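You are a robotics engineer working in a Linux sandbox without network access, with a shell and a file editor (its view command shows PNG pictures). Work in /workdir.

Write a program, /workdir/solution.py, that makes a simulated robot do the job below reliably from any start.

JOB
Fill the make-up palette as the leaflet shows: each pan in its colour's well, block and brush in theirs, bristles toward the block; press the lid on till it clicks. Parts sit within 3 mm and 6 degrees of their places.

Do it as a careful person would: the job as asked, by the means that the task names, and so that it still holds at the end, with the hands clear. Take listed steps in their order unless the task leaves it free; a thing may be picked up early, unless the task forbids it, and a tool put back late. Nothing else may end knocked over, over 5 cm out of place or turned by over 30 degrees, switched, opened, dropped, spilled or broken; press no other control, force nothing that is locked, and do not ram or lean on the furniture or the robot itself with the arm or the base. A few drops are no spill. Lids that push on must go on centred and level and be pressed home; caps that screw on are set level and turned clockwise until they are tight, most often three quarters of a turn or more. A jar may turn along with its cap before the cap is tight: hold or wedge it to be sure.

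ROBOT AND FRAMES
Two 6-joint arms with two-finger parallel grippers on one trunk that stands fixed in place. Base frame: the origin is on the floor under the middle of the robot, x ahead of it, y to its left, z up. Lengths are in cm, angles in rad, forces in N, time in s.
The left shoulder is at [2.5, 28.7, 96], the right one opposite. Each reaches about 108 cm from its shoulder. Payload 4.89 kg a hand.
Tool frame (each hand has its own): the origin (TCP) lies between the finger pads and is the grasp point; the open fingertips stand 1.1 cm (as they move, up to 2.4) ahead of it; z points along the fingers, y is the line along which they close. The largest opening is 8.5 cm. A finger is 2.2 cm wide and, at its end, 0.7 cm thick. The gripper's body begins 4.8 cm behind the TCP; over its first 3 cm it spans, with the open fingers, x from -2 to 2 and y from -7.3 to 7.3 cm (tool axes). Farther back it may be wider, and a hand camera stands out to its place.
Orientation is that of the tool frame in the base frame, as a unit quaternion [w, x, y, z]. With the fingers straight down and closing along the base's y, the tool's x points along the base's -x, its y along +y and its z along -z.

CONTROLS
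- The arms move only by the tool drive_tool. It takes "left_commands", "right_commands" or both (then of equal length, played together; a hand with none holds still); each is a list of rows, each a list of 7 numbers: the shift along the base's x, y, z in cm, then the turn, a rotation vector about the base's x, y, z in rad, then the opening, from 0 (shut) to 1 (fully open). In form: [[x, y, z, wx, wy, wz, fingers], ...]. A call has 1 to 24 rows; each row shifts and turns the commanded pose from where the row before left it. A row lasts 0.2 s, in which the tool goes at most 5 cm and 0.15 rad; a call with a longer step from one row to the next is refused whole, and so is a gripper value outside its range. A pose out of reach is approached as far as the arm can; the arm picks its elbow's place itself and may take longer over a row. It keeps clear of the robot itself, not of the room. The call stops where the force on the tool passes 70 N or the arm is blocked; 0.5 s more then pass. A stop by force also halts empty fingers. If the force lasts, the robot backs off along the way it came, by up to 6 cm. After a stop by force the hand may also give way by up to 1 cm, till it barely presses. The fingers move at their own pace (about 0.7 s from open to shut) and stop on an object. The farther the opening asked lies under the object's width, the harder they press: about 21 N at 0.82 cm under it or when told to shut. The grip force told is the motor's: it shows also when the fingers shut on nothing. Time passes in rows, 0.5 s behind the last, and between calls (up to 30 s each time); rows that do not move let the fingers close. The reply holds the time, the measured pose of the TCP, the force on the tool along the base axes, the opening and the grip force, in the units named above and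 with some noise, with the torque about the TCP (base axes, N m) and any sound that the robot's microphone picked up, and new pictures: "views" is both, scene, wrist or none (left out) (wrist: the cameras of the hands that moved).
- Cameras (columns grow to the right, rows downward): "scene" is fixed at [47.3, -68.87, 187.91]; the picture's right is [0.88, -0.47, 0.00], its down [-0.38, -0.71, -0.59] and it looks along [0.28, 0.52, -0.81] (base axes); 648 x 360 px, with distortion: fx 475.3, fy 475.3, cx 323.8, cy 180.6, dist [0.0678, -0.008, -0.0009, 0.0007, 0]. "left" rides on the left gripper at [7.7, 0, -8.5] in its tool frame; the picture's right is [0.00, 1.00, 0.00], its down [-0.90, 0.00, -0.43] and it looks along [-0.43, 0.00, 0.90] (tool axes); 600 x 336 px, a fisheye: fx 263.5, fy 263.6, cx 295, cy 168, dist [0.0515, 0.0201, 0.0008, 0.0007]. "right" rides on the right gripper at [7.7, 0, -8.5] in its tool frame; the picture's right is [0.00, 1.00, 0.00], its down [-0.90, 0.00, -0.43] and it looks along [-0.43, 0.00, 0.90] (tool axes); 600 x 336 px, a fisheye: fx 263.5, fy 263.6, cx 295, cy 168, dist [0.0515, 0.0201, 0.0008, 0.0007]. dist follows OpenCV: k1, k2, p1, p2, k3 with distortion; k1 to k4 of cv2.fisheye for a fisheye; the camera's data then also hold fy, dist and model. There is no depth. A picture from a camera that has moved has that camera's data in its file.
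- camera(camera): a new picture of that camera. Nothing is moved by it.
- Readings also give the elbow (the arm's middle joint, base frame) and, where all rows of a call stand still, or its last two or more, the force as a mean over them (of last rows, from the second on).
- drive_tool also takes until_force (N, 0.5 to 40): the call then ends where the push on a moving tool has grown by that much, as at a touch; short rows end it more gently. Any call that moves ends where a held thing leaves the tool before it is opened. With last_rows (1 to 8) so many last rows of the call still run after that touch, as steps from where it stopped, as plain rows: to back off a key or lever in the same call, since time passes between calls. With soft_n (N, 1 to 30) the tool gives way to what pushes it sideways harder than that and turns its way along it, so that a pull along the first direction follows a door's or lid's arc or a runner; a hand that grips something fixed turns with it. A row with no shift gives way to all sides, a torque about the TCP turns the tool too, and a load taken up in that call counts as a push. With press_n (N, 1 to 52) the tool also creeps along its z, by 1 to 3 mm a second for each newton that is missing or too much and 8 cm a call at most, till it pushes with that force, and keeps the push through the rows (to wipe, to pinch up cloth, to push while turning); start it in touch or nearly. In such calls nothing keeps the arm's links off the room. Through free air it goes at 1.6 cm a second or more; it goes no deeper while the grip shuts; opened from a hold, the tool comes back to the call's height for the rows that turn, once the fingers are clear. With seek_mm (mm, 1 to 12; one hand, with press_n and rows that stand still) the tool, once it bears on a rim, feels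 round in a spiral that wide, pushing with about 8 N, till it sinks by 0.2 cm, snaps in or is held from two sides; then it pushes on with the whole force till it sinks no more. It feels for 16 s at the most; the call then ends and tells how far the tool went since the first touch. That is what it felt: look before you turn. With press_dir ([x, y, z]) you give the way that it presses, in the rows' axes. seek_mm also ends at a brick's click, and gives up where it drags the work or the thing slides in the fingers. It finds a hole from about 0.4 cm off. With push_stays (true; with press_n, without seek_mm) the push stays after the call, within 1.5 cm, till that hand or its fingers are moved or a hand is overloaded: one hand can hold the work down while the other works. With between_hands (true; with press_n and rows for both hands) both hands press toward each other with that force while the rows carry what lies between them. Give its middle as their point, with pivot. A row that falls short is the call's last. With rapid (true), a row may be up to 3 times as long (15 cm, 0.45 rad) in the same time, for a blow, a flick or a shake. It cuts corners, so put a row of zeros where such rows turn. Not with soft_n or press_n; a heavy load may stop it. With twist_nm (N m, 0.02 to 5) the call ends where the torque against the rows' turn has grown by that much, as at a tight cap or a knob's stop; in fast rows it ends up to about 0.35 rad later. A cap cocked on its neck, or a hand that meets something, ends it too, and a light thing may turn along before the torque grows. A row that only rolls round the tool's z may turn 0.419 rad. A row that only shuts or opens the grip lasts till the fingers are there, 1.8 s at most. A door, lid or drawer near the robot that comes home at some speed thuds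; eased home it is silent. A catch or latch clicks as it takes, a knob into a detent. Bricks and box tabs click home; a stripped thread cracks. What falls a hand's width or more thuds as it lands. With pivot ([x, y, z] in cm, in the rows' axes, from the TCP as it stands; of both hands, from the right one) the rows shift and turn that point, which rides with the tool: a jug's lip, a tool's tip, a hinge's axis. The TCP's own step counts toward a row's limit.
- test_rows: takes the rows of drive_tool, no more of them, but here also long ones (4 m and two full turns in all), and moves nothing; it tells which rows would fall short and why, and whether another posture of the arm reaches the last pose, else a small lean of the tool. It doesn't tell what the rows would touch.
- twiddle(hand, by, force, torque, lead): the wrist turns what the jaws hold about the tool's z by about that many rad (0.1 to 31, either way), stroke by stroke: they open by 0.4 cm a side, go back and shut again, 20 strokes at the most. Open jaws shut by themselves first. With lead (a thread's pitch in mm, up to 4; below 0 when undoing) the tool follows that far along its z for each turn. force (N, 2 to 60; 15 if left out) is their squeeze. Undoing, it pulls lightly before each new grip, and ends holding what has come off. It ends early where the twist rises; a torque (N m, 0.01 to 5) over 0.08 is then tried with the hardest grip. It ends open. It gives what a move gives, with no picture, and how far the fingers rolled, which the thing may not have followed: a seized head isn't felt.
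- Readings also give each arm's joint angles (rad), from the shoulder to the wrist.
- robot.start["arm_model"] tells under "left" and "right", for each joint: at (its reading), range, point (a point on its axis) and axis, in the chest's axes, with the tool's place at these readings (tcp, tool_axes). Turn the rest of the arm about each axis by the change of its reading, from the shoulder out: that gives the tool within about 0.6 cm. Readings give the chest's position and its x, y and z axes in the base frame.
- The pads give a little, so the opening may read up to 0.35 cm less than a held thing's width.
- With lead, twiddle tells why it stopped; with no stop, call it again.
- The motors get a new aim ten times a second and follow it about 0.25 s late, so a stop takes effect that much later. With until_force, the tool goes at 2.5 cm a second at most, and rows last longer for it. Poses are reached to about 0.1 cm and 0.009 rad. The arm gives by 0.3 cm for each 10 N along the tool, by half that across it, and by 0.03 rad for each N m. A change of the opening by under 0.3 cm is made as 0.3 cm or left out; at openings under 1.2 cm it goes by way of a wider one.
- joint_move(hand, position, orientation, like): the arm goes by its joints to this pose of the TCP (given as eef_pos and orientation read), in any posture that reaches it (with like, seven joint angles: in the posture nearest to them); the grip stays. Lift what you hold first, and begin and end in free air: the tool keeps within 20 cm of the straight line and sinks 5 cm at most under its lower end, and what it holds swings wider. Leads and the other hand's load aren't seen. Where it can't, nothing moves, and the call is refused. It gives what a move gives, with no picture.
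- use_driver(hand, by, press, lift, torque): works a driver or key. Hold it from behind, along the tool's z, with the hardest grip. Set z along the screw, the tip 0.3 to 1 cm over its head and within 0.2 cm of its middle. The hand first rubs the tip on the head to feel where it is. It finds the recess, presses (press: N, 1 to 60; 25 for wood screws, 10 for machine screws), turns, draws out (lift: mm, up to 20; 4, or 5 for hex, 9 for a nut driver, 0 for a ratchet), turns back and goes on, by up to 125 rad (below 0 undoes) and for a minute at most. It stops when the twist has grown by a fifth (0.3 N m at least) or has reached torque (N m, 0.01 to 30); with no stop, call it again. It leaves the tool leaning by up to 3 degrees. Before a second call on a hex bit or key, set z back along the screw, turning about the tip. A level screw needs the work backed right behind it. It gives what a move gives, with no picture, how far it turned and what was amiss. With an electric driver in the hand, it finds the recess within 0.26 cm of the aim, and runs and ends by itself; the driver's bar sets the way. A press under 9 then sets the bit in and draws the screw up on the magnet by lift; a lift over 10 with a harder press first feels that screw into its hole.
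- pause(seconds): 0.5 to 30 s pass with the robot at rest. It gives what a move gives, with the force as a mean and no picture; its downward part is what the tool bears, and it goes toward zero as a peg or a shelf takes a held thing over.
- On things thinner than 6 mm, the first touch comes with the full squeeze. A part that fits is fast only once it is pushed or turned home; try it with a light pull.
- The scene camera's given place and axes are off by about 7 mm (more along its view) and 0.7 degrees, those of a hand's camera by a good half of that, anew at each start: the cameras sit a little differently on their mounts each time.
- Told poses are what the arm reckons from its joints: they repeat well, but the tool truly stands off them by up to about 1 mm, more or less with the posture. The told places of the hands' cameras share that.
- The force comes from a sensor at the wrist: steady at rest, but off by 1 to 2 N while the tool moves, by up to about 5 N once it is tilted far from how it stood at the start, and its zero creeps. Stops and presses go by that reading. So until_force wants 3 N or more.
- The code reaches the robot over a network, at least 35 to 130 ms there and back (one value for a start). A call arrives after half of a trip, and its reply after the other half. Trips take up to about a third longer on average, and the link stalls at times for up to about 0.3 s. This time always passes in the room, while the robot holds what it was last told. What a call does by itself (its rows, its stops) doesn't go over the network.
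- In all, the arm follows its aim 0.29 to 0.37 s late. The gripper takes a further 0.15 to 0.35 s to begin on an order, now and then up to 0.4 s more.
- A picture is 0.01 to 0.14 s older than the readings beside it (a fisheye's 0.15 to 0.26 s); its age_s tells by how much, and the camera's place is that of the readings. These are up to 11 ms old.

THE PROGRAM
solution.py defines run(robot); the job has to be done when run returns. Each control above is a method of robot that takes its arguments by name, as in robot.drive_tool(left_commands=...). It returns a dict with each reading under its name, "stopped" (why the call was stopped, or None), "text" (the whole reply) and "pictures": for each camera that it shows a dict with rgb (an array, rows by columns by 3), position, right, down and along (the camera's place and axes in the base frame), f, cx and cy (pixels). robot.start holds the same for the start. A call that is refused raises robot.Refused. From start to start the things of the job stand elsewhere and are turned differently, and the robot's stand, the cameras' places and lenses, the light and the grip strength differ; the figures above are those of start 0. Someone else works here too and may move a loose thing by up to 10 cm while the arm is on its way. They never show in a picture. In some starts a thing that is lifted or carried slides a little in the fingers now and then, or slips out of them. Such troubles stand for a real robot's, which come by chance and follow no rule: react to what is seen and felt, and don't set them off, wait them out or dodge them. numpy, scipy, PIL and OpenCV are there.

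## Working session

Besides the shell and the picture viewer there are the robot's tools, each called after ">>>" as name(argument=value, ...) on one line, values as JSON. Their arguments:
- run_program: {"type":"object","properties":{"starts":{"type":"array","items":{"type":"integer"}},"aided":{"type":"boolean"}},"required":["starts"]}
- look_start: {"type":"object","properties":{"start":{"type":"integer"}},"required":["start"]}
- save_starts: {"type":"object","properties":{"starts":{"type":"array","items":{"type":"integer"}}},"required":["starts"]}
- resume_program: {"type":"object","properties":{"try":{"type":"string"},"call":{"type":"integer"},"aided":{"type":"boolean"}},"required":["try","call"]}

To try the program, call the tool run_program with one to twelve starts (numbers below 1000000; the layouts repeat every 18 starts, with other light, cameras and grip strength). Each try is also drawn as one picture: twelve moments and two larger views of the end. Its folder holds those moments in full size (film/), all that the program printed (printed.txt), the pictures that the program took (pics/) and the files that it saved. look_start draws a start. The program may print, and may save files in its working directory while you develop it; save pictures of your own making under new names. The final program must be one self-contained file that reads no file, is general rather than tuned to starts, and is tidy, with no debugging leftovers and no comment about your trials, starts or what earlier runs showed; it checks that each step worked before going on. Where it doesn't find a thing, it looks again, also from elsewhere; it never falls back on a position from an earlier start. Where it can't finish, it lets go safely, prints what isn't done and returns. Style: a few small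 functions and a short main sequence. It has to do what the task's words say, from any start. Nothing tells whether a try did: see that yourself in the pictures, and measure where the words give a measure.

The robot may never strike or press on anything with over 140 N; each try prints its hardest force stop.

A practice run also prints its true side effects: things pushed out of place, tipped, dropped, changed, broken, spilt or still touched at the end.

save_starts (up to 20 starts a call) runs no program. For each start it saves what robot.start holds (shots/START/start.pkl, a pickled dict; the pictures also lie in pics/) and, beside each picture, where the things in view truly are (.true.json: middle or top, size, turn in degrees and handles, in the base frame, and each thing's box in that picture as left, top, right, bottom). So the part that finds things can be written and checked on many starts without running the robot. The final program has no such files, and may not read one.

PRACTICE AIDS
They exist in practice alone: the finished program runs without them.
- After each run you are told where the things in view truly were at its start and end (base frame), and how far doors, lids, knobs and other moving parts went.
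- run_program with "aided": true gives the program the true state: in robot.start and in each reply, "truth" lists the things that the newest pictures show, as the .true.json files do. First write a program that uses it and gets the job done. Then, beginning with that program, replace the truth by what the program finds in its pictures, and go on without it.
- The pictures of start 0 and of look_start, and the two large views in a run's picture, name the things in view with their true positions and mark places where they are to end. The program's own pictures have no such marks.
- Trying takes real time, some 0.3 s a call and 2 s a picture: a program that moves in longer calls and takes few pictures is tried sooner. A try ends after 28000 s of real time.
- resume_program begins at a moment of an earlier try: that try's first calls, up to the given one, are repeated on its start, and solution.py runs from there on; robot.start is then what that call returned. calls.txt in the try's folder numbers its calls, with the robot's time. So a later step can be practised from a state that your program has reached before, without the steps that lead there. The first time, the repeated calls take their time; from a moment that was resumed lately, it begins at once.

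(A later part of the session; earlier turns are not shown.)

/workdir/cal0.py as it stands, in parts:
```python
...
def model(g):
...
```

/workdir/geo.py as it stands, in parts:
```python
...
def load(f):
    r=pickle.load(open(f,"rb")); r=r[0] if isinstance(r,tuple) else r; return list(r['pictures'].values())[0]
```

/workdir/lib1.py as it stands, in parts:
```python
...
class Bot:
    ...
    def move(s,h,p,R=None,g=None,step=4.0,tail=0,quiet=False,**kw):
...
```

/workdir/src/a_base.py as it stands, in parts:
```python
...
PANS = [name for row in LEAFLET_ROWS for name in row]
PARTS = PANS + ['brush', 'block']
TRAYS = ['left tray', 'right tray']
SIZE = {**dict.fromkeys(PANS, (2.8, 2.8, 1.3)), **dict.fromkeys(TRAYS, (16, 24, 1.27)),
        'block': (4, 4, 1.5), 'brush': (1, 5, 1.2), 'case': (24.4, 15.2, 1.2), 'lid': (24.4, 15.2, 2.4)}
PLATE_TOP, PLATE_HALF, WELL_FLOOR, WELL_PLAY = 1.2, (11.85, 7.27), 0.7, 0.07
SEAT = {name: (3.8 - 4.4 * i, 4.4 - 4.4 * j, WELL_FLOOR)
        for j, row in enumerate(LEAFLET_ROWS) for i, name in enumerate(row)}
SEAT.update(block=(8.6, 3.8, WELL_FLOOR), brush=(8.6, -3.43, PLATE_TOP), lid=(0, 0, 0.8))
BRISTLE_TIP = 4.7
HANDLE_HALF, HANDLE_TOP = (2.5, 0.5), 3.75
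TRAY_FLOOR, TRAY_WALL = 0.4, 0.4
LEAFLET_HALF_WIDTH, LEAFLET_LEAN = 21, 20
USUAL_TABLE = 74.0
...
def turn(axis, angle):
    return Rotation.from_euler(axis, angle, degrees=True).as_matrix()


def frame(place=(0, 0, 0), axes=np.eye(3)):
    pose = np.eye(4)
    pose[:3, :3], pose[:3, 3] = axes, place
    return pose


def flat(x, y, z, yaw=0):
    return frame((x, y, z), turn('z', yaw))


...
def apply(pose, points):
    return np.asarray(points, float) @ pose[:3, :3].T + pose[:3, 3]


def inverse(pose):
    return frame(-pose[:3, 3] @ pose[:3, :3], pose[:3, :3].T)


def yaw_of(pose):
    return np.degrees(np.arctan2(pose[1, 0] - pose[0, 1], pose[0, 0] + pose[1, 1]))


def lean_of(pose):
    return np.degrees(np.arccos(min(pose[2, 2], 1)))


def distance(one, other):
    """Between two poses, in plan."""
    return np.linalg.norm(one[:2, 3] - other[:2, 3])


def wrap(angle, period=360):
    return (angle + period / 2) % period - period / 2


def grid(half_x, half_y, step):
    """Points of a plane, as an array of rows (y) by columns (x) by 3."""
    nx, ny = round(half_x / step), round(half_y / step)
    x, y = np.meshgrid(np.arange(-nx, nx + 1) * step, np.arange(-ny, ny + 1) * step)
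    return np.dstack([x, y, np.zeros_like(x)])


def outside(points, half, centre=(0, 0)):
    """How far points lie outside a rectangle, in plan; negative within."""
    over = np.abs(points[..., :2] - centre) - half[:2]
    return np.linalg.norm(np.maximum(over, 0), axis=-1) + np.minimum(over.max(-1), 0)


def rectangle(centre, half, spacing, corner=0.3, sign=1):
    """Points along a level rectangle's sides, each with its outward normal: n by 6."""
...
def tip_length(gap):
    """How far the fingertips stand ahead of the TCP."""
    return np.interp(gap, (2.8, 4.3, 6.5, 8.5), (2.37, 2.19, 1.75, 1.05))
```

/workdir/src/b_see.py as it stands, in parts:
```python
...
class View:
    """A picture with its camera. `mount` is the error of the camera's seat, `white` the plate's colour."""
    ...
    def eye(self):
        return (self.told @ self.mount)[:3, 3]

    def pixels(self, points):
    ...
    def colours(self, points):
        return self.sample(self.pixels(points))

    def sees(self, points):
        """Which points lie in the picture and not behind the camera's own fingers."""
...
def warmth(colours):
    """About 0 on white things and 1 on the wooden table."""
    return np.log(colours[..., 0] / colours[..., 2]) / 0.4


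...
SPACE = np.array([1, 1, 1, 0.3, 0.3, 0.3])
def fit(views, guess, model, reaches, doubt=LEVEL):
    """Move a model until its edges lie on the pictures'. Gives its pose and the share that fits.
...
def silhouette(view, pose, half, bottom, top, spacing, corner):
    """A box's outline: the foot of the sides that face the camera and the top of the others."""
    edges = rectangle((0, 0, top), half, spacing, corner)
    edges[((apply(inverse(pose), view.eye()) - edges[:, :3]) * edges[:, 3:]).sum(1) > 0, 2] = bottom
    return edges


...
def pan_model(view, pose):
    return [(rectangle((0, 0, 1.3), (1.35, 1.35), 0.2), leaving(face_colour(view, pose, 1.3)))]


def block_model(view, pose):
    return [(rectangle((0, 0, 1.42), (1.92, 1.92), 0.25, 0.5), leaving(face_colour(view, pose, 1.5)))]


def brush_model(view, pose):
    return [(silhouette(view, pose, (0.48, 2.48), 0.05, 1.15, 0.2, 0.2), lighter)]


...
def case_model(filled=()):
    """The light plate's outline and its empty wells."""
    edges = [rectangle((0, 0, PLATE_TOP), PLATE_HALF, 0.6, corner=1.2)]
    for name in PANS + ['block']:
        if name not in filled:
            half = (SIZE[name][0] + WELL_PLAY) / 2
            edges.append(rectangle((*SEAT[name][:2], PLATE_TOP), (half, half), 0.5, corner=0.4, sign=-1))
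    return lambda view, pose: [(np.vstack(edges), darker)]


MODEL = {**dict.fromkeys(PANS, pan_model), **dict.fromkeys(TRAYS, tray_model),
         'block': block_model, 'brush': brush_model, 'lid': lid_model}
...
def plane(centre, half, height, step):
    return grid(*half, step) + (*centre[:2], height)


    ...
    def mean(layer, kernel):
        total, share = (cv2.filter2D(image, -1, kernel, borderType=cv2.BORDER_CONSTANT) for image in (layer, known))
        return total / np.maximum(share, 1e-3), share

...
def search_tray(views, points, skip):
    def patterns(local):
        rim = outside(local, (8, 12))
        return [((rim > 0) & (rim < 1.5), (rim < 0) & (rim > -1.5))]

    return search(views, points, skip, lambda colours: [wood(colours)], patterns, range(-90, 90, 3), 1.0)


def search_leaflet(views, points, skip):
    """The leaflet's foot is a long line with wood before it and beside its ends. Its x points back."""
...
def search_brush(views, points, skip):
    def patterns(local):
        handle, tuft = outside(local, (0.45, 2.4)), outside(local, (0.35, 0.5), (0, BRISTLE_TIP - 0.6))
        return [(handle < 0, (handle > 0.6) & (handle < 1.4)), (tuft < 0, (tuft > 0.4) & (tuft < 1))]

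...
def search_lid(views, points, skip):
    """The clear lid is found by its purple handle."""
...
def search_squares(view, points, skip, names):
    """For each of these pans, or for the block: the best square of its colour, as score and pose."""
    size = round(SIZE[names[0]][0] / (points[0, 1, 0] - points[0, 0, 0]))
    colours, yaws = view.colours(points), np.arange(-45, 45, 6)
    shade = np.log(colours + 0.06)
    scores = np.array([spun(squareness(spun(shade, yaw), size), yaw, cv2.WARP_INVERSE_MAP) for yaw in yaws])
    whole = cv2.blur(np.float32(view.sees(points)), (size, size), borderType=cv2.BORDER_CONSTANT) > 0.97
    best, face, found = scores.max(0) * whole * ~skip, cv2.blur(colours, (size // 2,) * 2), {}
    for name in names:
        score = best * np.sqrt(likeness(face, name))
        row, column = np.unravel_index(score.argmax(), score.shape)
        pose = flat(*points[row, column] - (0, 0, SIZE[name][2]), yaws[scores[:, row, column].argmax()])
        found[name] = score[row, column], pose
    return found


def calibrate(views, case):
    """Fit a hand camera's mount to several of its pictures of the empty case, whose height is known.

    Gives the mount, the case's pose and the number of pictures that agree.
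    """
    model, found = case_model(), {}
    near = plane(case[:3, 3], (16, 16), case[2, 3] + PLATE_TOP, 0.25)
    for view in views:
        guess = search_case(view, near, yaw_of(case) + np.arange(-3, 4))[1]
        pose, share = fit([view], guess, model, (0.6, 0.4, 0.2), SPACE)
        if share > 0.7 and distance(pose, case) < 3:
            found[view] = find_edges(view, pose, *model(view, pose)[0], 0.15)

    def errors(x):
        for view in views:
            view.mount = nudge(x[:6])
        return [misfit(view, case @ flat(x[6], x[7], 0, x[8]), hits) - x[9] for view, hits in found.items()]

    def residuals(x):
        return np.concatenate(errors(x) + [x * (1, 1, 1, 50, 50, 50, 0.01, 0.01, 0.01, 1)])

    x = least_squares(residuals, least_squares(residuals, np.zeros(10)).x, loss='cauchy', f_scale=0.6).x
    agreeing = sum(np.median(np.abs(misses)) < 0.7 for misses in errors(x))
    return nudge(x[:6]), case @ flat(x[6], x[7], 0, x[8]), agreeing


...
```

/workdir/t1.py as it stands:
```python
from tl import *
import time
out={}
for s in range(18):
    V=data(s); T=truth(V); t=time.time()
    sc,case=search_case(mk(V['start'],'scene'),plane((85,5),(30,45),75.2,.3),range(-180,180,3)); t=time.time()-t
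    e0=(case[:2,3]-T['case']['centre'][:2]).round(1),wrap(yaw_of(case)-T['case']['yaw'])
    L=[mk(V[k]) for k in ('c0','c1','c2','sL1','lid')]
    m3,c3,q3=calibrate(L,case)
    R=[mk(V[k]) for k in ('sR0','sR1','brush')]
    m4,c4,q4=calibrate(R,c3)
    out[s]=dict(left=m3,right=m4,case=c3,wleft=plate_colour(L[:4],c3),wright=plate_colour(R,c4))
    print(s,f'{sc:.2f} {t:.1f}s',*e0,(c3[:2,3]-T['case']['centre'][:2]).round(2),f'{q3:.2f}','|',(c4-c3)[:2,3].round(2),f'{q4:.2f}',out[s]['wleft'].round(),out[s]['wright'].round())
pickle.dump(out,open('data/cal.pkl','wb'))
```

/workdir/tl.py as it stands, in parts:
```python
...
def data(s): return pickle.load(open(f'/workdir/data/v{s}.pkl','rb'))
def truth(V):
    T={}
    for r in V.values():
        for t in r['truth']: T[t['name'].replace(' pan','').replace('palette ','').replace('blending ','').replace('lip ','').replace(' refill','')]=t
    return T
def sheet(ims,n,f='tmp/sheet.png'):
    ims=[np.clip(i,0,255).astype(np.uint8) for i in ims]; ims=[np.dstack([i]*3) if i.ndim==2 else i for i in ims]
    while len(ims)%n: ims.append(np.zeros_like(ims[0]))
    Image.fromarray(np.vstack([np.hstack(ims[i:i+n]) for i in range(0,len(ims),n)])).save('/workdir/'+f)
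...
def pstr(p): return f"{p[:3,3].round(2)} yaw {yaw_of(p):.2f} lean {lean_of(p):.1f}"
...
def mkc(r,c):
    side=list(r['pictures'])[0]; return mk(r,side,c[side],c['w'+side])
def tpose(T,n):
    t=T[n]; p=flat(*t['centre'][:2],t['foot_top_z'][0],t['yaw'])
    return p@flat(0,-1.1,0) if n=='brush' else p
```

```bash
cd /workdir && df -h . | tail -1 && python3 - <<'E'
s=open('src/b_see.py').read()
s=s.replace("distance(pose, case) < 3","distance(pose, case) < 5")
s=s.replace("silhouette(view, pose, (0.48, 2.48), 0.05, 1.15, 0.2, 0.2)","silhouette(view, pose, (2.48, 0.48), 0.05, 1.15, 0.2, 0.2)")
s=s.replace("outside(local, (0.45, 2.4)), outside(local, (0.35, 0.5), (0, BRISTLE_TIP - 0.6))","outside(local, (2.4, 0.45)), outside(local, (0.5, 0.35), (BRISTLE_TIP - 0.6, 0))")
open('src/b_see.py','w').write(s)
s=open('src/a_base.py').read()
s=s.replace("'brush': (1, 5, 1.2)","'brush': (5, 1, 1.2)")
open('src/a_base.py','w').write(s)
s=open('tl.py').read()
s=s.replace("p@flat(0,-1.1,0) if","p@flat(0,-1.1,0,90) if")
open('tl.py','w').write(s)
E
python3 t1.py >/dev/null; cat > t8.py <<'E'
from tl import *
C=pickle.load(open('data/cal.pkl','rb')); ims=[]
def draw(v,pose,model,c=None,r=45,k=3):
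    c=v.pixels(apply(pose,[0,0,1])) if c is None else c
    M=np.array([[-k,0,k*(r+c[0])],[0,-k,k*(r+c[1])]],float); im=cv2.warpAffine(v.rgb,M,(2*r*k,2*r*k),flags=cv2.INTER_CUBIC).clip(0,255).astype(np.uint8)
    for e,sig in model(v,pose):
        for p in v.pixels(apply(pose,e[:,:3])): cv2.circle(im,tuple(np.round(M@[*p,1]).astype(int)),1,(0,255,0),-1)
    return im
if __name__=='__main__':
  for s in range(18):
    V=data(s); T=truth(V); c=C[s]; txt=''
    for n in ('white','brown','beige','block'):
        v=mkc(V[n],c); tp=tpose(T,n); pts=plane(tp[:3,3],(12,12),tp[2,3]+SIZE[n][2],.1)
        sc,p=search_squares(v,pts,np.zeros(pts.shape[:2],bool),[n])[n]
        p,q=fit([v],p,MODEL[n],(.35,.2,.1))
        p6,q6=fit([v],p,MODEL[n],(.2,.1),SPACE)
        txt+=f'{n} {sc:.2f} {q:.2f} {(p-tp)[:2,3].round(2)} {wrap(yaw_of(p)-yaw_of(tp),90):.1f} ({lean_of(p6):.0f},{p6[2,3]-tp[2,3]:.2f}) | '
        if (n=='block' and s in (0,3,5,14,11,8)) or (n=='white' and s in (2,5,15,12)) or (s==4 and n=='brown') or (s==3 and n=='beige'): ims.append(draw(v,p,MODEL[n]))
    print(s,txt)
  V=data(4);T=truth(V); vs=[mkc(V[k],C[4]) for k in ('brown','sR0')]; print(T['brown'])
  pts=plane(T['brown']['centre'],(6,6),75.7,.1); sc,p=search_squares(vs[0],pts,np.zeros(pts.shape[:2],bool),['brown'])['brown']
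  for ax,an in (('x',0),('x',25),('x',-25),('y',25),('y',-25)):
    g=p@frame((0,0,1.3),turn(ax,an))@flat(0,0,-1.3)
    p6,q=fit(vs,g,pan_model,(.6,.4,.3,.2,.1),SPACE); print(ax,an,pstr(p6),p6[:3,2].round(2),q,apply(p6,[0,0,.65]).round(2)); ims.append(draw(vs[0],p6,pan_model))
  sheet(ims,6)
E
python3 t8.py
```

```text
/dev/vda        252G  2.1G   80G   3% /
0 white 0.80 1.00 [0.08 0.14] 0.4 (1,-0.44) | brown 0.65 1.00 [0.19 0.01] 1.3 (1,-0.37) | beige 0.59 1.00 [-0.2   0.02] -0.1 (1,-0.51) | block 0.62 0.90 [-0.17  0.08] 0.0 (2,-0.13) | 
1 white 0.73 1.00 [-0.33  0.1 ] 0.6 (3,-0.38) | brown 0.69 0.98 [-0.22  0.14] 0.1 (6,-0.18) | beige 0.60 1.00 [-0.14 -0.15] -0.2 (4,-0.56) | block 0.38 0.94 [-0.02 -0.18] 0.2 (7,-0.16) | 
2 white 0.63 1.00 [0.04 0.24] 0.3 (3,-0.44) | brown 0.68 1.00 [0.14 0.08] 0.0 (2,-0.59) | beige 0.60 0.89 [-0.15 -0.09] -0.5 (4,-0.63) | block 0.60 0.79 [-0.04 -0.07] 0.5 (3,-0.30) | 
3 white 0.71 1.00 [ 0.1  -0.16] 1.2 (2,-0.37) | brown 0.65 0.98 [ 0.14 -0.16] 2.9 (6,-0.12) | beige 0.55 0.91 [-0.09  0.08] -0.8 (3,-0.53) | block 0.48 0.79 [-0.01  0.03] 0.3 (8,-0.13) | 
4 white 0.70 1.00 [ 0.09 -0.01] 0.1 (5,-0.38) | brown 0.81 0.86 [-0.03 -0.08] -2.5 (17,-0.10) | beige 0.59 0.86 [-0.08  0.02] -0.7 (8,-0.62) | block 0.47 1.00 [-0.11 -0.  ] -0.1 (7,-0.20) | 
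5 white 0.71 1.00 [0.36 0.52] 2.4 (1,-0.55) | brown 0.62 1.00 [0.66 0.21] 2.6 (3,-0.47) | beige 0.53 0.89 [-0.16  0.01] 0.7 (13,-0.54) | block 0.74 1.00 [-0.07  0.2 ] -0.2 (1,-0.14) | 
6 white 0.72 1.00 [ 0.03 -0.1 ] 1.1 (1,-0.37) | brown 0.64 1.00 [ 0.13 -0.15] 1.1 (4,-0.35) | beige 0.69 1.00 [0.04 0.07] 0.3 (2,-0.58) | block 0.61 0.90 [0.2  0.07] 0.6 (3,-0.18) | 
7 white 0.86 1.00 [0.03 0.27] 1.9 (2,-0.40) | brown 0.75 1.00 [0.21 0.24] 1.4 (3,-0.47) | beige 0.65 0.98 [-0.16  0.06] -0.5 (3,-0.45) | block 0.43 0.98 [-0.08 -0.01] 0.2 (9,-0.25) | 
8 white 0.81 1.00 [-0.36 -0.15] -0.2 (2,-0.38) | brown 0.75 1.00 [-0.31  0.03] -0.3 (3,-0.39) | beige 0.71 1.00 [ 0.02 -0.  ] -0.6 (3,-0.55) | block 0.77 1.00 [ 0.03 -0.03] 0.5 (1,-0.18) | 
9 white 0.80 1.00 [-0.35 -0.1 ] -0.6 (1,-0.43) | brown 0.65 1.00 [-0.3   0.06] -0.9 (3,-0.42) | beige 0.61 1.00 [-0.05 -0.27] -0.2 (6,-0.63) | block 0.57 1.00 [-0.03 -0.28] -0.3 (2,-0.05) | 
10 white 0.67 1.00 [-0.25 -0.22] 0.1 (1,-0.37) | brown 0.66 1.00 [-0.4  -0.13] -1.3 (1,-0.34) | beige 0.63 0.98 [-0.2  -0.14] -0.6 (4,-0.61) | block 0.33 0.98 [-0.21 -0.16] 0.7 (6,-0.03) | 
11 white 0.69 1.00 [-0.14 -0.04] 1.0 (2,-0.53) | brown 0.62 0.91 [-0.11 -0.02] -1.7 (1,-0.63) | beige 0.56 1.00 [-0.08 -0.21] 0.3 (4,-0.60) | block 0.63 0.98 [-0.01 -0.14] -0.6 (0,-0.18) | 
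12 white 0.73 1.00 [ 0.01 -0.42] 0.8 (0,-0.42) | brown 0.67 1.00 [-0.19 -0.36] -0.0 (6,-0.28) | beige 0.55 0.84 [-0.16 -0.15] -1.6 (8,-0.59) | block 0.34 0.98 [-0.15 -0.15] 0.1 (5,-0.07) | 
13 white 0.82 1.00 [-0.17 -0.13] -0.5 (1,-0.45) | brown 0.70 0.93 [-0.03 -0.06] -0.6 (4,-0.50) | beige 0.72 1.00 [-0.03  0.2 ] 0.0 (1,-0.47) | block 0.38 0.96 [-0.09  0.1 ] 0.4 (6,-0.17) | 
14 white 0.85 1.00 [-0.   -0.08] -0.6 (3,-0.39) | brown 0.71 1.00 [ 0.01 -0.09] 0.1 (2,-0.38) | beige 0.55 0.89 [-0.1  -0.03] -0.1 (8,-0.62) | block 0.61 1.00 [-0.16 -0.02] 0.0 (4,-0.12) | 
15 white 0.66 1.00 [-0.17 -0.1 ] -1.9 (3,-0.31) | brown 0.64 0.98 [-0.21 -0.04] -0.5 (2,-0.32) | beige 0.61 1.00 [-0.07 -0.1 ] 2.2 (7,-0.58) | block 0.70 1.00 [-0.13 -0.01] -0.5 (0,-0.23) | 
16 white 0.75 1.00 [-0.55 -0.01] 0.3 (0,-0.44) | brown 0.67 1.00 [-0.38  0.2 ] -0.9 (2,-0.29) | beige 0.58 0.89 [ 0.05 -0.22] -2.2 (13,-0.59) | block 0.34 0.98 [-0.01 -0.23] 0.3 (8,-0.22) | 
17 white 0.69 1.00 [ 0.03 -0.02] 1.8 (1,-0.45) | brown 0.73 0.89 [ 0.04 -0.05] 0.2 (3,-0.76) | beige 0.63 1.00 [-0.06  0.08] -0.6 (4,-0.67) | block 0.58 0.83 [-0.17  0.03] 0.4 (4,-0.31) | 
{'name': 'brown pan', 'centre': [77.4, -11.6, 75.6], 'size': [2.8, 2.8, 1.3], 'yaw': 176.0, 'tilt': 31, 'foot_top_z': [74.3, 76.9]}
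x 0 [ 77.79 -11.45  75.36] yaw -1.67 lean 35.8 [-0.58 -0.08  0.81] 0.9659090909090909 [ 77.41 -11.5   75.89]
x 25 [ 77.79 -11.42  75.4 ] yaw -1.39 lean 36.6 [-0.59 -0.1   0.8 ] 0.9659090909090909 [ 77.41 -11.48  75.92]
x -25 [ 77.14 -12.    75.53] yaw -10.25 lean 26.7 [-0.15  0.42  0.89] 0.8863636363636364 [ 77.04 -11.72  76.11]
y 25 [ 77.2  -12.03  74.98] yaw -9.53 lean 22.0 [-0.02  0.37  0.93] 0.9545454545454546 [ 77.19 -11.79  75.59]
y -25 [ 77.8  -11.44  75.39] yaw -1.51 lean 36.9 [-0.59 -0.09  0.8 ] 0.9659090909090909 [ 77.42 -11.49  75.91]
```

View /workdir/tmp/sheet.png

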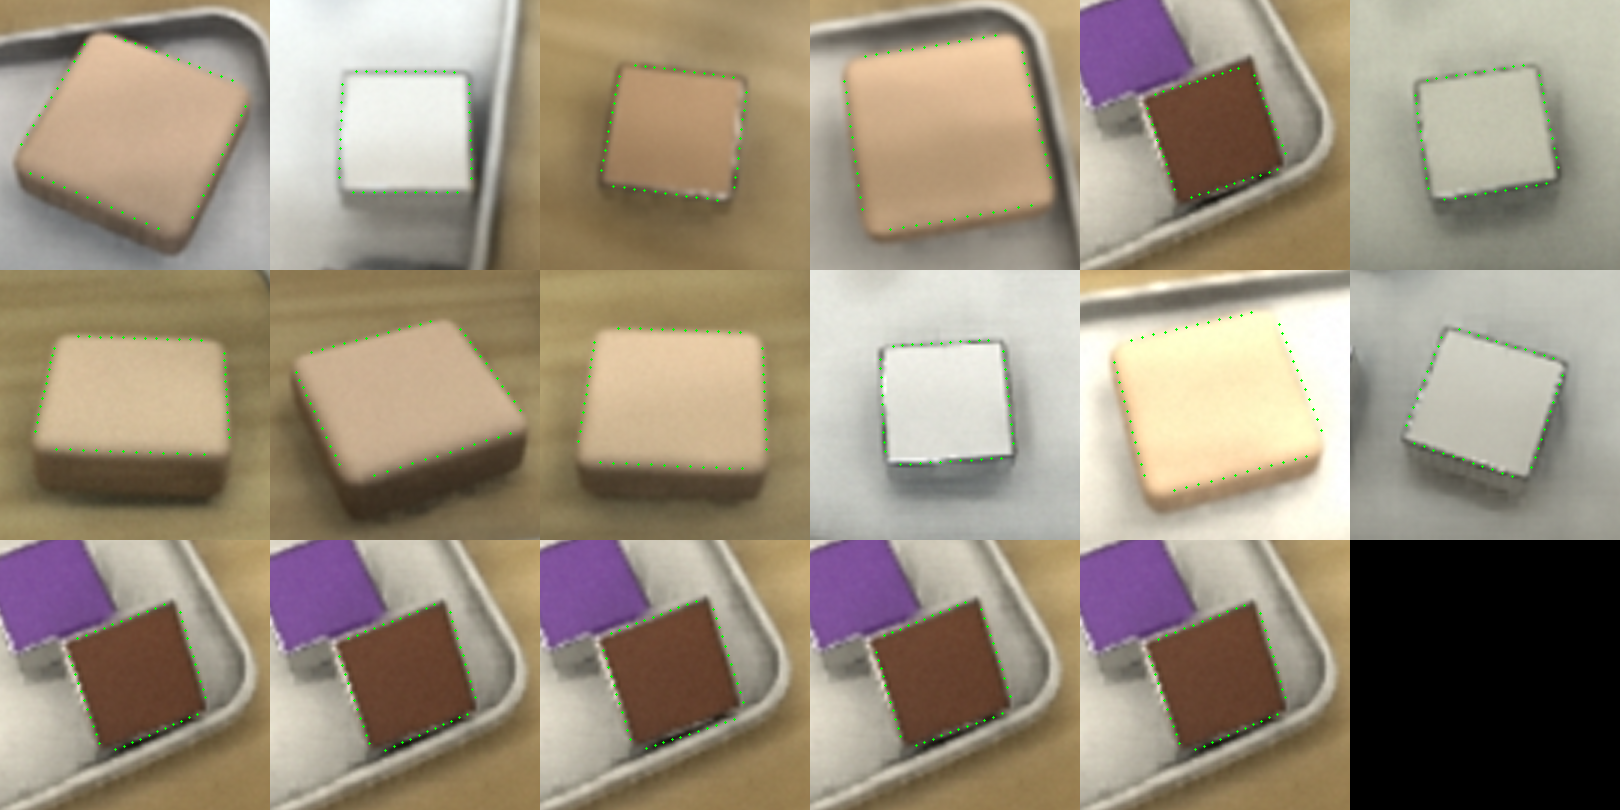

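```bash
cd /workdir && python3 - <<'E'
s=open('src/b_see.py').read()
s=s.replace("(1.35, 1.35), 0.2)","(1.315, 1.315), 0.2)").replace("(1.92, 1.92), 0.25, 0.5)","(1.9, 1.9), 0.25, 0.5)")
s=s.replace("size = round(SIZE[names[0]][0] / (points","size = round(0.96 * SIZE[names[0]][0] / (points")
s=s.replace("half = (SIZE[name][0] + WELL_PLAY) / 2\n            edges.append(rectangle((*SEAT[name][:2], PLATE_TOP)","half = (SIZE[name][0] + WELL_PLAY) / 2\n            edges.append(rectangle((*SEAT[name][:2], PLATE_TOP)")
open('src/b_see.py','w').write(s)
s=open('src/a_base.py').read()
s=s.replace("""SEAT = {name: (3.8 - 4.4 * i, 4.4 - 4.4 * j, WELL_FLOOR)
""","""# Places in the case's frame: x, y, z and yaw. The brush's bristles point along its own x.
SEAT = {name: (3.8 - 4.4 * i, 4.4 - 4.4 * j, WELL_FLOOR, 0)
""").replace("SEAT.update(block=(8.6, 3.8, WELL_FLOOR), brush=(8.6, -3.43, PLATE_TOP), lid=(0, 0, 0.8))","""SEAT.update(block=(8.6, 3.8, WELL_FLOOR, 0), brush=(8.6, -3.43, PLATE_TOP, 90), lid=(0, 0, 0.8, 0))
SAME_AFTER = {**dict.fromkeys(PANS + ['block'], 90), 'lid': 180, 'brush': 360}
PEGS, PEG_HALF, PEG_TOP = list(itertools.product((7.9, 9.3), (-1.3, -4.7))), (0.15, 0.3), 2.0""")
open('src/a_base.py','w').write(s)
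E
cat > src/c_scene.py <<'E'
# ---------------------------------------------------------------- the table top

class Scene:
    """Where each thing was last seen, and what is already in its place."""

    def __init__(self):
        self.height, self.poses, self.sightings, self.seated = USUAL_TABLE, {}, {}, set()
        self.spots = np.zeros((0, 3))

    def seat(self, name):
        return self.poses['case'] @ flat(*SEAT[name])

    def off_seat(self, name, pose):
        """How far (cm) and by what angle a pose is from the thing's place."""
        offset = inverse(self.seat(name)) @ pose
        return np.linalg.norm(offset[:3, 3]), max(abs(wrap(yaw_of(offset), SAME_AFTER[name])), lean_of(offset))

    def within(self, points, names, margin=0.0):
        hit = np.zeros(points.shape[:-1], bool)
        for name in self.poses.keys() & names:
            local = apply(inverse(self.poses[name]), points)
            if name == 'leaflet':
                hit |= (local[..., 0] > 0.5) & (np.abs(local[..., 1]) < LEAFLET_HALF_WIDTH + 0.3 * local[..., 0] - 1)
            else:
                hit |= outside(local, np.array(SIZE[name]) / 2) < margin
        return hit

    def support(self, point):
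        """The height of what a part lies on there."""
        for names, rise in ((TRAYS, TRAY_FLOOR), (['case'], PLATE_TOP), (['lid'], SIZE['lid'][2])):
            if self.within(point, names):
                return self.height + rise
        return self.height

    def obstacles(self, name, points):
        """How far points are from one thing. Heights are better known than places, so they count more."""
        pose = self.seat(name) if name in self.seated else self.poses[name]
        local = apply(inverse(pose), points)
        if name == 'leaflet':
            front = local[:, 2] * np.tan(np.radians(LEAFLET_LEAN)) - local[:, 0]
            return np.maximum(front, np.abs(local[:, 1]) - LEAFLET_HALF_WIDTH) - 0.3

        def box(half, top, centre=(0, 0)):
            return np.maximum(outside(local, half, centre), 3 * (local[:, 2] - top))

        half, top = np.array(SIZE[name]) / 2, SIZE[name][2]
        if name in TRAYS:
            rim = outside(local, half - 1.5) - 1.5
            wall = np.maximum(np.abs(rim + TRAY_WALL / 2) - TRAY_WALL / 2, 3 * (local[:, 2] - top))
            return np.minimum(wall, box(half, TRAY_FLOOR - 0.1))
        if name == 'case':
            return np.min([box(half, top - 0.15)] + [box(PEG_HALF, PEG_TOP, peg) + 0.2 for peg in PEGS], axis=0)
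        if name == 'lid':
            return np.minimum(box(half, top), box(HANDLE_HALF, HANDLE_TOP))
        if name == 'brush':
            return box((BRISTLE_TIP / 2 + half[0] / 2, half[1]), top, (BRISTLE_TIP / 2 - half[0] / 2, 0))
        return box(half, top)

    def clearance(self, points, but=None):
        """The least distance from points to the table or to anything on it, except one thing."""
        gaps = [self.obstacles(name, points).min() for name in self.poses if name != but]
        return min(gaps + [3 * (points[:, 2].min() - self.height + 0.1)])

    def find_fixtures(self, views):
        """The leaflet, the trays and the lid, and the bare spots of table where a part can be put down."""
        case = self.poses['case'][:3, 3]

        def area(shift, half, height, step=0.25):
            points = plane(case + (*shift, 0), half, self.height + height, step)
            return points, self.within(points, ['case'], 0.3)

        self.keep('leaflet', *search_leaflet(views, *area((12, 0), (14, 45), 0)), least=0.15)
        for name, side in zip(TRAYS, (1, -1)):
            score, pose = search_tray(views, *area((-3, 28 * side), (30, 27), 1))
            self.keep(name, score, fit(views, pose, tray_model, (0.8, 0.4, 0.2))[0], least=0.4)
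        score, pose = search_lid(views, *area((-12, 0), (24, 30), HANDLE_TOP - 0.3, 0.2))
        self.keep('lid', score, fit(views, pose, lid_model, (1, 0.5, 0.3, 0.15))[0], least=0.12)
        points, _ = area((-10, 0), (24, 45), 0, 1)
        bare = np.max([(np.abs(warmth(view.colours(points)) - 1.05) < 0.45) & view.sees(points) for view in views], axis=0)
        self.spots = points[::2, ::2][minimum_filter(bare, 7, mode='constant')[::2, ::2]]

    def keep(self, name, score, pose, least):
        if score >= least:
            self.poses[name] = pose
        return score >= least

    def candidates(self, view, centre, radius, names):
        """The best match in one view for each of these parts, as score and pose."""
        found = {}
        for group in ([name for name in names if name in PANS], ['block'], ['brush']):
            if group and group[0] in names:
                height = self.height + (1.1 if group == ['brush'] else SIZE[group[0]][2]) + TRAY_FLOOR / 2
                points = plane(centre, (radius, radius), height, 0.15 if group == ['brush'] else 0.1)
                skip = self.within(points, ['leaflet']) | self.within(points, self.seated, 0.3)
                if group == ['brush']:
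                    score, pose = search_brush([view], points, skip)
                    found['brush'] = 1.4 * score, pose
                else:
                    found.update(search_squares(view, points, skip, group))
        return found

    def rest(self, name, view, pose):
        """Slide a pose along the line of sight until the part lies on what is beneath it."""
        top = apply(pose, (0, 0, SIZE[name][2]))
        ray = (view.eye() - top) / (view.eye() - top)[2]
        return flat(*ray * (self.support(top) - pose[2, 3])) @ pose

    def find_parts(self, views, centre, radius, names):
        """Note where the views show these parts. Gives the names of those that they show."""
        sighted = {name: [] for name in names}
        for view in views:
            for name, (score, pose) in self.candidates(view, centre, radius, names).items():
                if score > 0.15:
                    pose, share = fit([view], self.rest(name, view, pose), MODEL[name], (0.4, 0.2, 0.1))
                    known = name in self.poses and distance(pose, self.poses[name]) < 1.5
                    sighted[name].append((score * share * plainness(view, pose, name) + 0.15 * known, view, pose))
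        found = []
        for name, sightings in sighted.items():
            score, _, pose = max(sightings, key=lambda sighting: sighting[0], default=(0, 0, 0))
            if score > (0.45 if name in self.poses or name == 'white' else 0.25):
                self.note(name, pose, [view for _, view, other in sightings if distance(other, pose) < 1.5])
                found.append(name)
        return found

    def note(self, name, pose, views):
        """Fit a part to these views and to earlier ones; two of them tell whether it lies flat."""
        earlier = self.sightings.get(name, []) if name in self.poses and distance(pose, self.poses[name]) < 1.5 else []
        self.sightings[name] = (earlier + views)[-3:]
        self.poses[name] = pose
        if len(self.sightings[name]) > 1:
            free, share = fit(self.sightings[name], pose, MODEL[name], (0.6, 0.4, 0.2, 0.1), SPACE)
            if share > 0.8 and name != 'brush' and (lean_of(free) > 12 or abs(free[2, 3] - pose[2, 3]) > 0.6):
                self.poses[name] = free

    def forget(self, name):
        self.poses.pop(name, None)
        self.sightings.pop(name, None)
        self.seated.discard(name)


def plainness(view, pose, name):
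    """The share of a pan's or the block's top that has one colour; an empty well has a dot in it."""
    if name == 'brush':
        return 1
    face = np.log(view.colours(apply(pose, grid(*[0.36 * SIZE[name][0]] * 2, 0.1) + (0, 0, SIZE[name][2]))))
    return np.mean(np.abs(face - np.median(face, axis=(0, 1))).max(-1) < 0.25) ** 2
E
cat > src/d_arm.py <<'E'
# ------------------------------------------------------------------- the arms

DOWN = turn('y', 180)
FULL_OPENING = 8.52
TRAVEL = 5.0


class Trouble(Exception):
    """A step didn't work as meant."""


def tool_axes(yaw, tilt, roll=0):
    """Fingers down; tilted, they point along `yaw` and the camera sinks."""
    return turn('ZYX', (yaw, -tilt, roll)) @ DOWN


def hand_points(gap):
    """Points on the fingers, the knuckles, the body and the camera, in the tool frame."""
    tip, sides = tip_length(gap), (-1, 1)
    fingers = [(x, side * (gap / 2 + share * thick), tip - back)
               for back, thick in ((0, 0.7), (0.4, 0.8), (0.8, 0.9), (1.4, 1.1), (3, 1.7), (4.5, 3.2))
               for x in np.linspace(-1.1, 1.1, 5) for share in (0, 0.5, 1) for side in sides]
    knuckles = [(2 * x, side * (6.35 + 0.11 * gap), z) for x in sides for side in sides for z in (-5.5, -7.8)]
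    body = [(4.2 * np.cos(a), 4.2 * np.sin(a), z) for a in np.arange(8) * np.pi / 4 for z in (-7, -14, -22)]
    camera = [(x, y, -7.3) for x in (6, 9.5) for y in (-2, 0, 2)]
    return np.array(fingers + knuckles + body + camera)


def raised(pose, by):
    return flat(0, 0, by) @ pose


class Arm:
    def __init__(self, robot, side, scene):
        self.robot, self.side, self.scene = robot, side, scene
        self.reading, self.opening = robot.start, 1.0
        self.mount, self.white = np.eye(4), 200
        self.camera = inverse(self.pose()) @ View(robot.start['pictures'][side]).told
        model = robot.start['arm_model'][side]
        points, axes = np.array(model['point']), np.array(model['axis'])

        def link(one, other, axis):
            return np.linalg.norm(np.cross(points[one] - points[other], axes[axis]))

        self.shoulder = points[0] + robot.start['chest position']
        self.span, self.wrist = link(3, 1, 1) + link(4, 3, 1), link(5, 6, 6)
        self.offset, self.hand = (points[5] - points[0]) @ axes[1], abs((model['tcp'] - points[5]) @ axes[6])
        self.outward = 1 if side == 'left' else -1

    def pose(self):
        w, x, y, z = self.reading[self.side + '_orientation']
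        return frame(self.reading[self.side + '_eef_pos'], Rotation.from_quat((x, y, z, w)).as_matrix())

    def gap(self):
        return self.reading[self.side + '_finger_gap']

    def heading(self, pose):
        x, y, _ = pose[:3, 3] - self.hand * pose[:3, 2] - self.shoulder
        return np.degrees(np.arctan2(y, x) - np.arcsin(self.offset / max(np.hypot(x, y), 20)))

    def reaches(self, pose):
        """Whether the arm gets there without stretching out fully or winding up its wrist."""
        heading = self.heading(pose)
        elbow_axis = np.array([-np.sin(np.radians(heading)), np.cos(np.radians(heading)), 0])
        wrist = np.cross(pose[:3, 2], elbow_axis)
        wrist /= np.linalg.norm(wrist)
        arm = pose[:3, 3] - self.hand * pose[:3, 2] - self.wrist * wrist - self.offset * elbow_axis - self.shoulder
        return np.linalg.norm(arm) < self.span - 1.3 and abs(wrap(yaw_of(pose @ frame(axes=DOWN)) - heading)) < 150

    def angles(self, pose):
        """Yaw, tilt and roll, with the yaw counted the way that the wrist winds."""
        yaw, pitch, roll = Rotation.from_matrix(pose[:3, :3] @ DOWN).as_euler('ZYX', degrees=True)
        return np.array([self.heading(pose) + wrap(yaw - self.heading(pose)), -pitch, roll])

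    def line(self, start, end, step=4.5):
        """Poses from one to another, a row apart."""
        first, last = (np.r_[pose[:3, 3], self.angles(pose)] for pose in (start, end))
        count = int(max(np.linalg.norm((last - first)[:3]) / step, np.linalg.norm((last - first)[3:]) / 7.5)) + 1
        return [frame(row[:3], tool_axes(*row[3:])) for row in np.linspace(first, last, count + 1)[1:]]

    def drive(self, poses, rest=0, picture=False, **options):
        """Go through poses, a row each, then stand for `rest` rows. Gives why it stopped early, or None."""
        rows = []
        for before, after in zip([self.pose()] + poses, poses):
            spin = Rotation.from_matrix(after[:3, :3] @ before[:3, :3].T).as_rotvec()
            rows.append([*(after - before)[:3, 3].tolist(), *spin.tolist(), self.opening])
        rows += [[0, 0, 0, 0, 0, 0, self.opening]] * rest
        for first in range(0, len(rows), 24):
            if picture and first + 24 >= len(rows):
                options['views'] = 'wrist'
            self.reading = self.robot.drive_tool(**{self.side + '_commands': rows[first:first + 24]}, **options)
            if self.reading['stopped']:
                return self.reading['stopped']

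    def set_gap(self, gap):
        self.opening = float(min(gap / FULL_OPENING, 1))
        self.drive([], rest=1)

    def view(self):
        return View(self.reading['pictures'][self.side], self.mount, self.white, self.pose(), self.gap())

    def snap(self):
        self.drive([], rest=1, picture=True)
        return self.view()

    def lifted(self, pose, height):
        """The pose, raised if need be until the hand is that far above the table."""
        lowest = apply(pose, hand_points(self.gap()))[:, 2].min()
        return raised(pose, max(self.scene.height + height - lowest, 0))

    def route(self, goal, height):
        """Up, across and down; nearer to the robot where the leaflet is in the way."""
        start, hand = self.pose(), hand_points(max(self.gap(), self.opening * FULL_OPENING))
        ends = [self.lifted(pose, height) for pose in (start, goal)]
        for back in (0, 6, 12, 18):
            corners = [start, ends[0]] + [flat(-back, 0, 0) @ pose for pose in ends] + [ends[1], goal]
            poses = [pose for one, other in zip(corners, corners[1:]) if not np.allclose(one, other)
                     for pose in self.line(one, other)]
            points = np.vstack([apply(pose, hand) for pose in poses + [goal]])
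            clear = 'leaflet' not in self.scene.poses or self.scene.obstacles('leaflet', points).min() > 0
            if clear and all(self.reaches(pose) for pose in poses[1:-1]):
                break
        return poses

    def go(self, goal, height=TRAVEL, picture=False):
        """Travel to a pose over everything on the table and check that the hand got there."""
        for _ in range(2):
            stopped = self.drive(self.route(goal, height), rest=3 * picture, picture=picture)
            if stopped:
                raise Trouble(f'the {self.side} hand was stopped: {stopped}')
            error = inverse(goal) @ self.pose()
            if np.linalg.norm(error[:3, 3]) < 0.5 and np.linalg.norm(error[:3, :3] - np.eye(3)) < 0.06:
                return self.view() if picture else None
        raise Trouble(f'the {self.side} hand fell short')

    def vantage(self, point, away, yaw=0, tilt=0):
        """A free pose from which the camera looks at a point, as near to this yaw and tilt as there is."""
        hand = hand_points(FULL_OPENING)
        choices = itertools.product(range(-60, 61, 15), range(0, 50, 5), (0, 3, 6, 10))
        for swing, more, farther in sorted(choices, key=lambda choice: abs(choice[0]) / 2 + choice[1] + 2 * choice[2]):
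            axes = tool_axes(yaw + swing, tilt + more)
            pose = frame(point - axes @ apply(self.camera, (0, 0, away + farther)), axes)
            points = apply(pose, hand)
            if self.reaches(pose) and points[:, 2].min() > self.scene.height + 4.2 and self.scene.clearance(points) > 1:
                return pose
        raise Trouble(f'the {self.side} hand has no view of {np.round(point[:2])}')

    def look(self, point, away, yaw=0, tilt=0):
        self.opening = 1.0
        return self.go(self.vantage(np.asarray(point), away, yaw, tilt), picture=True)

    def park(self):
        goal = frame((48, 42 * self.outward, self.scene.height + 22), tool_axes(0, 0))
        if distance(self.pose(), goal) > 3:
            self.go(goal)

    def lower(self, goal, force, step):
        """Move slowly to a pose. Tells whether the hand met something first."""
        return bool(self.drive(self.line(self.pose(), goal, step), until_force=force))
E
cat > src/e_plan.py <<'E'
# ------------------------------------------------------------------- planning

Grip = namedtuple('Grip', 'tool width opening cost')
Move = namedtuple('Move', 'arm grip source target final cost')
HOVER = 3.2


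def grip_pose(yaw, tilt, along, height, width):
    """The tool in a part's frame, with the fingertips' lowest corner at `height`."""
    axes = tool_axes(0, tilt)
    corner = np.array([0.026 * tilt - 1.1, 0, height])
    return flat(along, 0, 0, yaw) @ frame(corner - axes @ (1.1, 0, tip_length(width)), axes)


def grips(name, final):
    """The ways to hold a thing; with `final`, those that leave room to set it into its place."""
    width = SIZE[name][1]
    if name == 'lid':
        ways = [(0, 0, 2.6, 1.0, 0)]
    elif name == 'brush':
        ways = [(yaw, 0.43, 0.2, width, 0) for yaw in (0, 180)]
        if not final:
            ways += [(yaw, along, height, width, 0.3 + height) for yaw in (0, 180) for along in (-1.6, 0, 1.6) for height in (0.2, 0.9)]
            ways += [(yaw, 1.1, 0.2, BRISTLE_TIP + 2.5, 3) for yaw in (90, -90)]
    else:
        ways = [(0, 0, 0.58, width, 0), (0, 0, 0.95, width, 4 if name in PANS else 1.5)]
        if not final:
            ways.append((0, 0, 0.3, width, -0.2))
    return [Grip(grip_pose(yaw, tilt, along, height, span), span, span + play,
                 cost + 0.02 * tilt + 0.05 * max(tilt - 20, 0) + 1.5 * (play < 0.8))
            for yaw, along, height, span, cost in ways for tilt in range(0, 36, 5) for play in (0.9, 0.5)]


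def variants(name, pose):
    return [pose @ flat(0, 0, 0, yaw) for yaw in range(0, 360, SAME_AFTER[name])]


def stances(arm, name, poses, grip, gap):
    """For each of the thing's poses that the arm can take with this grip: the cost and the pose."""
    hand, options = hand_points(gap), []
    for pose in poses:
        tool = pose @ grip.tool
        if arm.reaches(tool) and arm.reaches(raised(tool, HOVER)):
            room = arm.scene.clearance(apply(tool, hand), but=name)
            if room > 0.05:
                winding = abs(arm.angles(tool)[0] - arm.heading(tool)) / 200
                options.append((6 * max(0.5 - room, 0) + winding, pose))
    return min(options, key=lambda option: option[0], default=None)


def pairs(arms, name, poses, final, release=False):
    """All arms and grips that work at one of these poses, with the cost and that pose."""
    found = {}
    for arm, (index, grip) in itertools.product(arms, enumerate(grips(name, final))):
        stance = stances(arm, name, poses, grip, grip.width + 0.5 if release else grip.opening)
        if stance:
            found[arm, index] = grip, *stance
    return found


def cheapest(moves):
    return min(moves, key=lambda move: move.cost, default=None)


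def direct(name, pose, endings, banned=()):
    """The best single move from a pose into the thing's place."""
    moves = []
    for (arm, _), (grip, end_cost, target) in endings.items():
        start = stances(arm, name, [p for p in variants(name, pose) if allowed(p @ grip.tool, banned)], grip, grip.opening)
        if start:
            moves.append(Move(arm, grip, start[1], target, True, grip.cost + start[0] + end_cost))
    return cheapest(moves)


def allowed(tool, banned):
    return all(np.abs(tool[:3] - other[:3]).max() > 0.2 for other in banned)


def relay_spots(scene, arms, name):
    """Bare spots with room all round, those first that both arms reach best."""
    others = [other for other in scene.poses if other != name]
    room = np.min([scene.obstacles(other, scene.spots) for other in others], axis=0)
    stretch = np.max([np.linalg.norm(scene.spots[:, :2] - arm.shoulder[:2], axis=1) for arm in arms], axis=0)
    order = np.argsort(stretch + 12 * np.maximum(6 - room, 0))
    return scene.spots[order[:1]]


def relay(arms, name, pose, endings, banned):
    """The best move to a bare spot from where a second move ends in the thing's place."""
    scene, moves = arms[0].scene, []
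    starts = pairs(arms, name, variants(name, pose), final=False)
    starts = sorted(((arm, *way) for (arm, _), way in starts.items() if allowed(way[2] @ way[0].tool, banned)),
                    key=lambda start: start[1].cost + start[2])
    for spot, yaw in itertools.product(relay_spots(scene, arms, name), range(0, SAME_AFTER[name], 30)):
        stop = flat(*spot, yaw_of(scene.seat(name)) + yaw)
        onward = direct(name, stop, endings)
        for arm, grip, cost, source in starts:
            end = stances(arm, name, variants(name, stop), grip, grip.width + 0.5)
            if end:
                moves.append(Move(arm, grip, source, end[1], False, 1.5 + grip.cost + cost + end[0] + (onward.cost if onward else 20)))
                break
    return cheapest(moves)


def plan(arms, name, banned):
    """The next move of a thing: into its place, or to a spot from where that is easier."""
    scene = arms[0].scene
    pose = scene.poses[name]
    endings = pairs(arms, name, variants(name, scene.seat(name)), final=True, release=True)
    best = direct(name, pose, endings, banned) if lean_of(pose) < 12 else None
    easiest = min((grip.cost + cost for grip, cost, _ in endings.values()), default=0)
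    if name != 'lid' and (not best or best.cost > easiest + 2):
        best = cheapest(filter(None, [best, relay(arms, name, pose, endings, banned)]))
    if not best:
        raise Trouble(f'no way to take the {name}')
    return best
E
cat > t9.py <<'E'
from tl import *
import time,types
C=pickle.load(open('data/cal.pkl','rb'))
def mkscene(s):
    V=data(s); T=truth(V); c=C[s]; sc=Scene(); sc.poses['case']=c['case']
    S=[mkc(V[k],c) for k in ('sL0','sL1','sR0','sR1')]
    sc.find_fixtures(S)
    return V,T,sc,S
def desc(m):
    a=m.arm.angles(m.source@m.grip.tool); b=m.arm.angles(m.target@m.grip.tool)
    return f"{m.arm.side[0].upper()}{a[1]:.0f}/{a[0]:.0f}>{b[0]:.0f}c{m.cost:.1f}"+('w' if m.grip.width>5 else '')
if __name__=='__main__':
  for s in map(int,sys.argv[1:] or range(18)):
    V,T,sc,S=mkscene(s)
    for n in PARTS: sc.poses[n]=tpose(T,n)
    if s==4: sc.poses['brown']=frame((77.75,-11.55,75.05),turn('y',-31)@turn('z',-2))
    arms=[Arm(types.SimpleNamespace(start=V['start']),side,sc) for side in ('left','right')]
    txt=''; t=time.time()
    for n in PARTS+['lid']:
        txt+=f' {n[:3]}:'
        for k in range(3):
            try: m=plan(arms,n,[])
            except Trouble as e: txt+='FAIL'; break
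            txt+=desc(m)+('' if m.final else ',')
            sc.poses[n]=m.target
            if m.final: break
        sc.seated.add(n)
    print(s,relay_spots(sc,arms,'red')[0,:2].round(),txt,f'{time.time()-t:.0f}s',flush=True)
E
timeout 560 python3 t9.py 0 4 11
```

```text
0 [70.  2.]  bla:L30/-13>-1c1.3 bro:R-0/7>59c2.7,L25/-31>-1c1.1 bei:L20/-21>-1c0.9 whi:R0/-36>59c2.3,L15/-31>-1c0.6 pin:L20/-10>-1c0.6 red:L10/10>-1c0.6 ora:R0/7>59c2.1,L10/-31>-1c0.6 yel:L25/-13>-1c3.8 pur:L10/-1>-1c0.4 blu:L0/95>-1c0.8 tea:L-0/9>-1c0.4 gre:L35/-20>-1c1.8 bru:R25/84>-1c1.3 blo:L35/-35>-1c3.5 lid:L35/-92>-91c2.3 5s
4 [64. -1.]  bla:L25/-49>2c2.9 bro:R51/-3>32c6.1,L-0/-58>2c0.5 bei:L0/0>2c0.4 whi:L20/13>2c0.9 pin:L0/-10>2c0.1 red:L0/92>2c0.7 ora:L5/-23>2c0.4 yel:L15/139>2c2.4 pur:L5/-2>2c0.3 blu:L15/99>2c1.1 tea:L0/1>2c0.4 gre:R35/17>32c3.3,L-0/-58>2c0.5 bru:R5/-6>152c2.5,L0/-28>2c0.1 blo:L0/5>2c1.0 lid:L0/-90>-88c0.8 9s
11 [64. -1.]  bla:L-0/-12>0c0.2 bro:L0/-76>0c0.5 bei:L0/41>0c0.4 whi:L20/-59>0c0.9 pin:L0/-10>0c0.1 red:L-0/9>0c0.3 ora:L20/-12>0c0.9 yel:L0/94>0c0.7 pur:L0/-1>0c0.1 blu:L25/16>0c1.4 tea:L0/-6>0c0.4 gre:L20/6>0c0.9 bru:FAIL blo:L15/-13>0c1.4 lid:L0/-91>-90c0.8 5s
```

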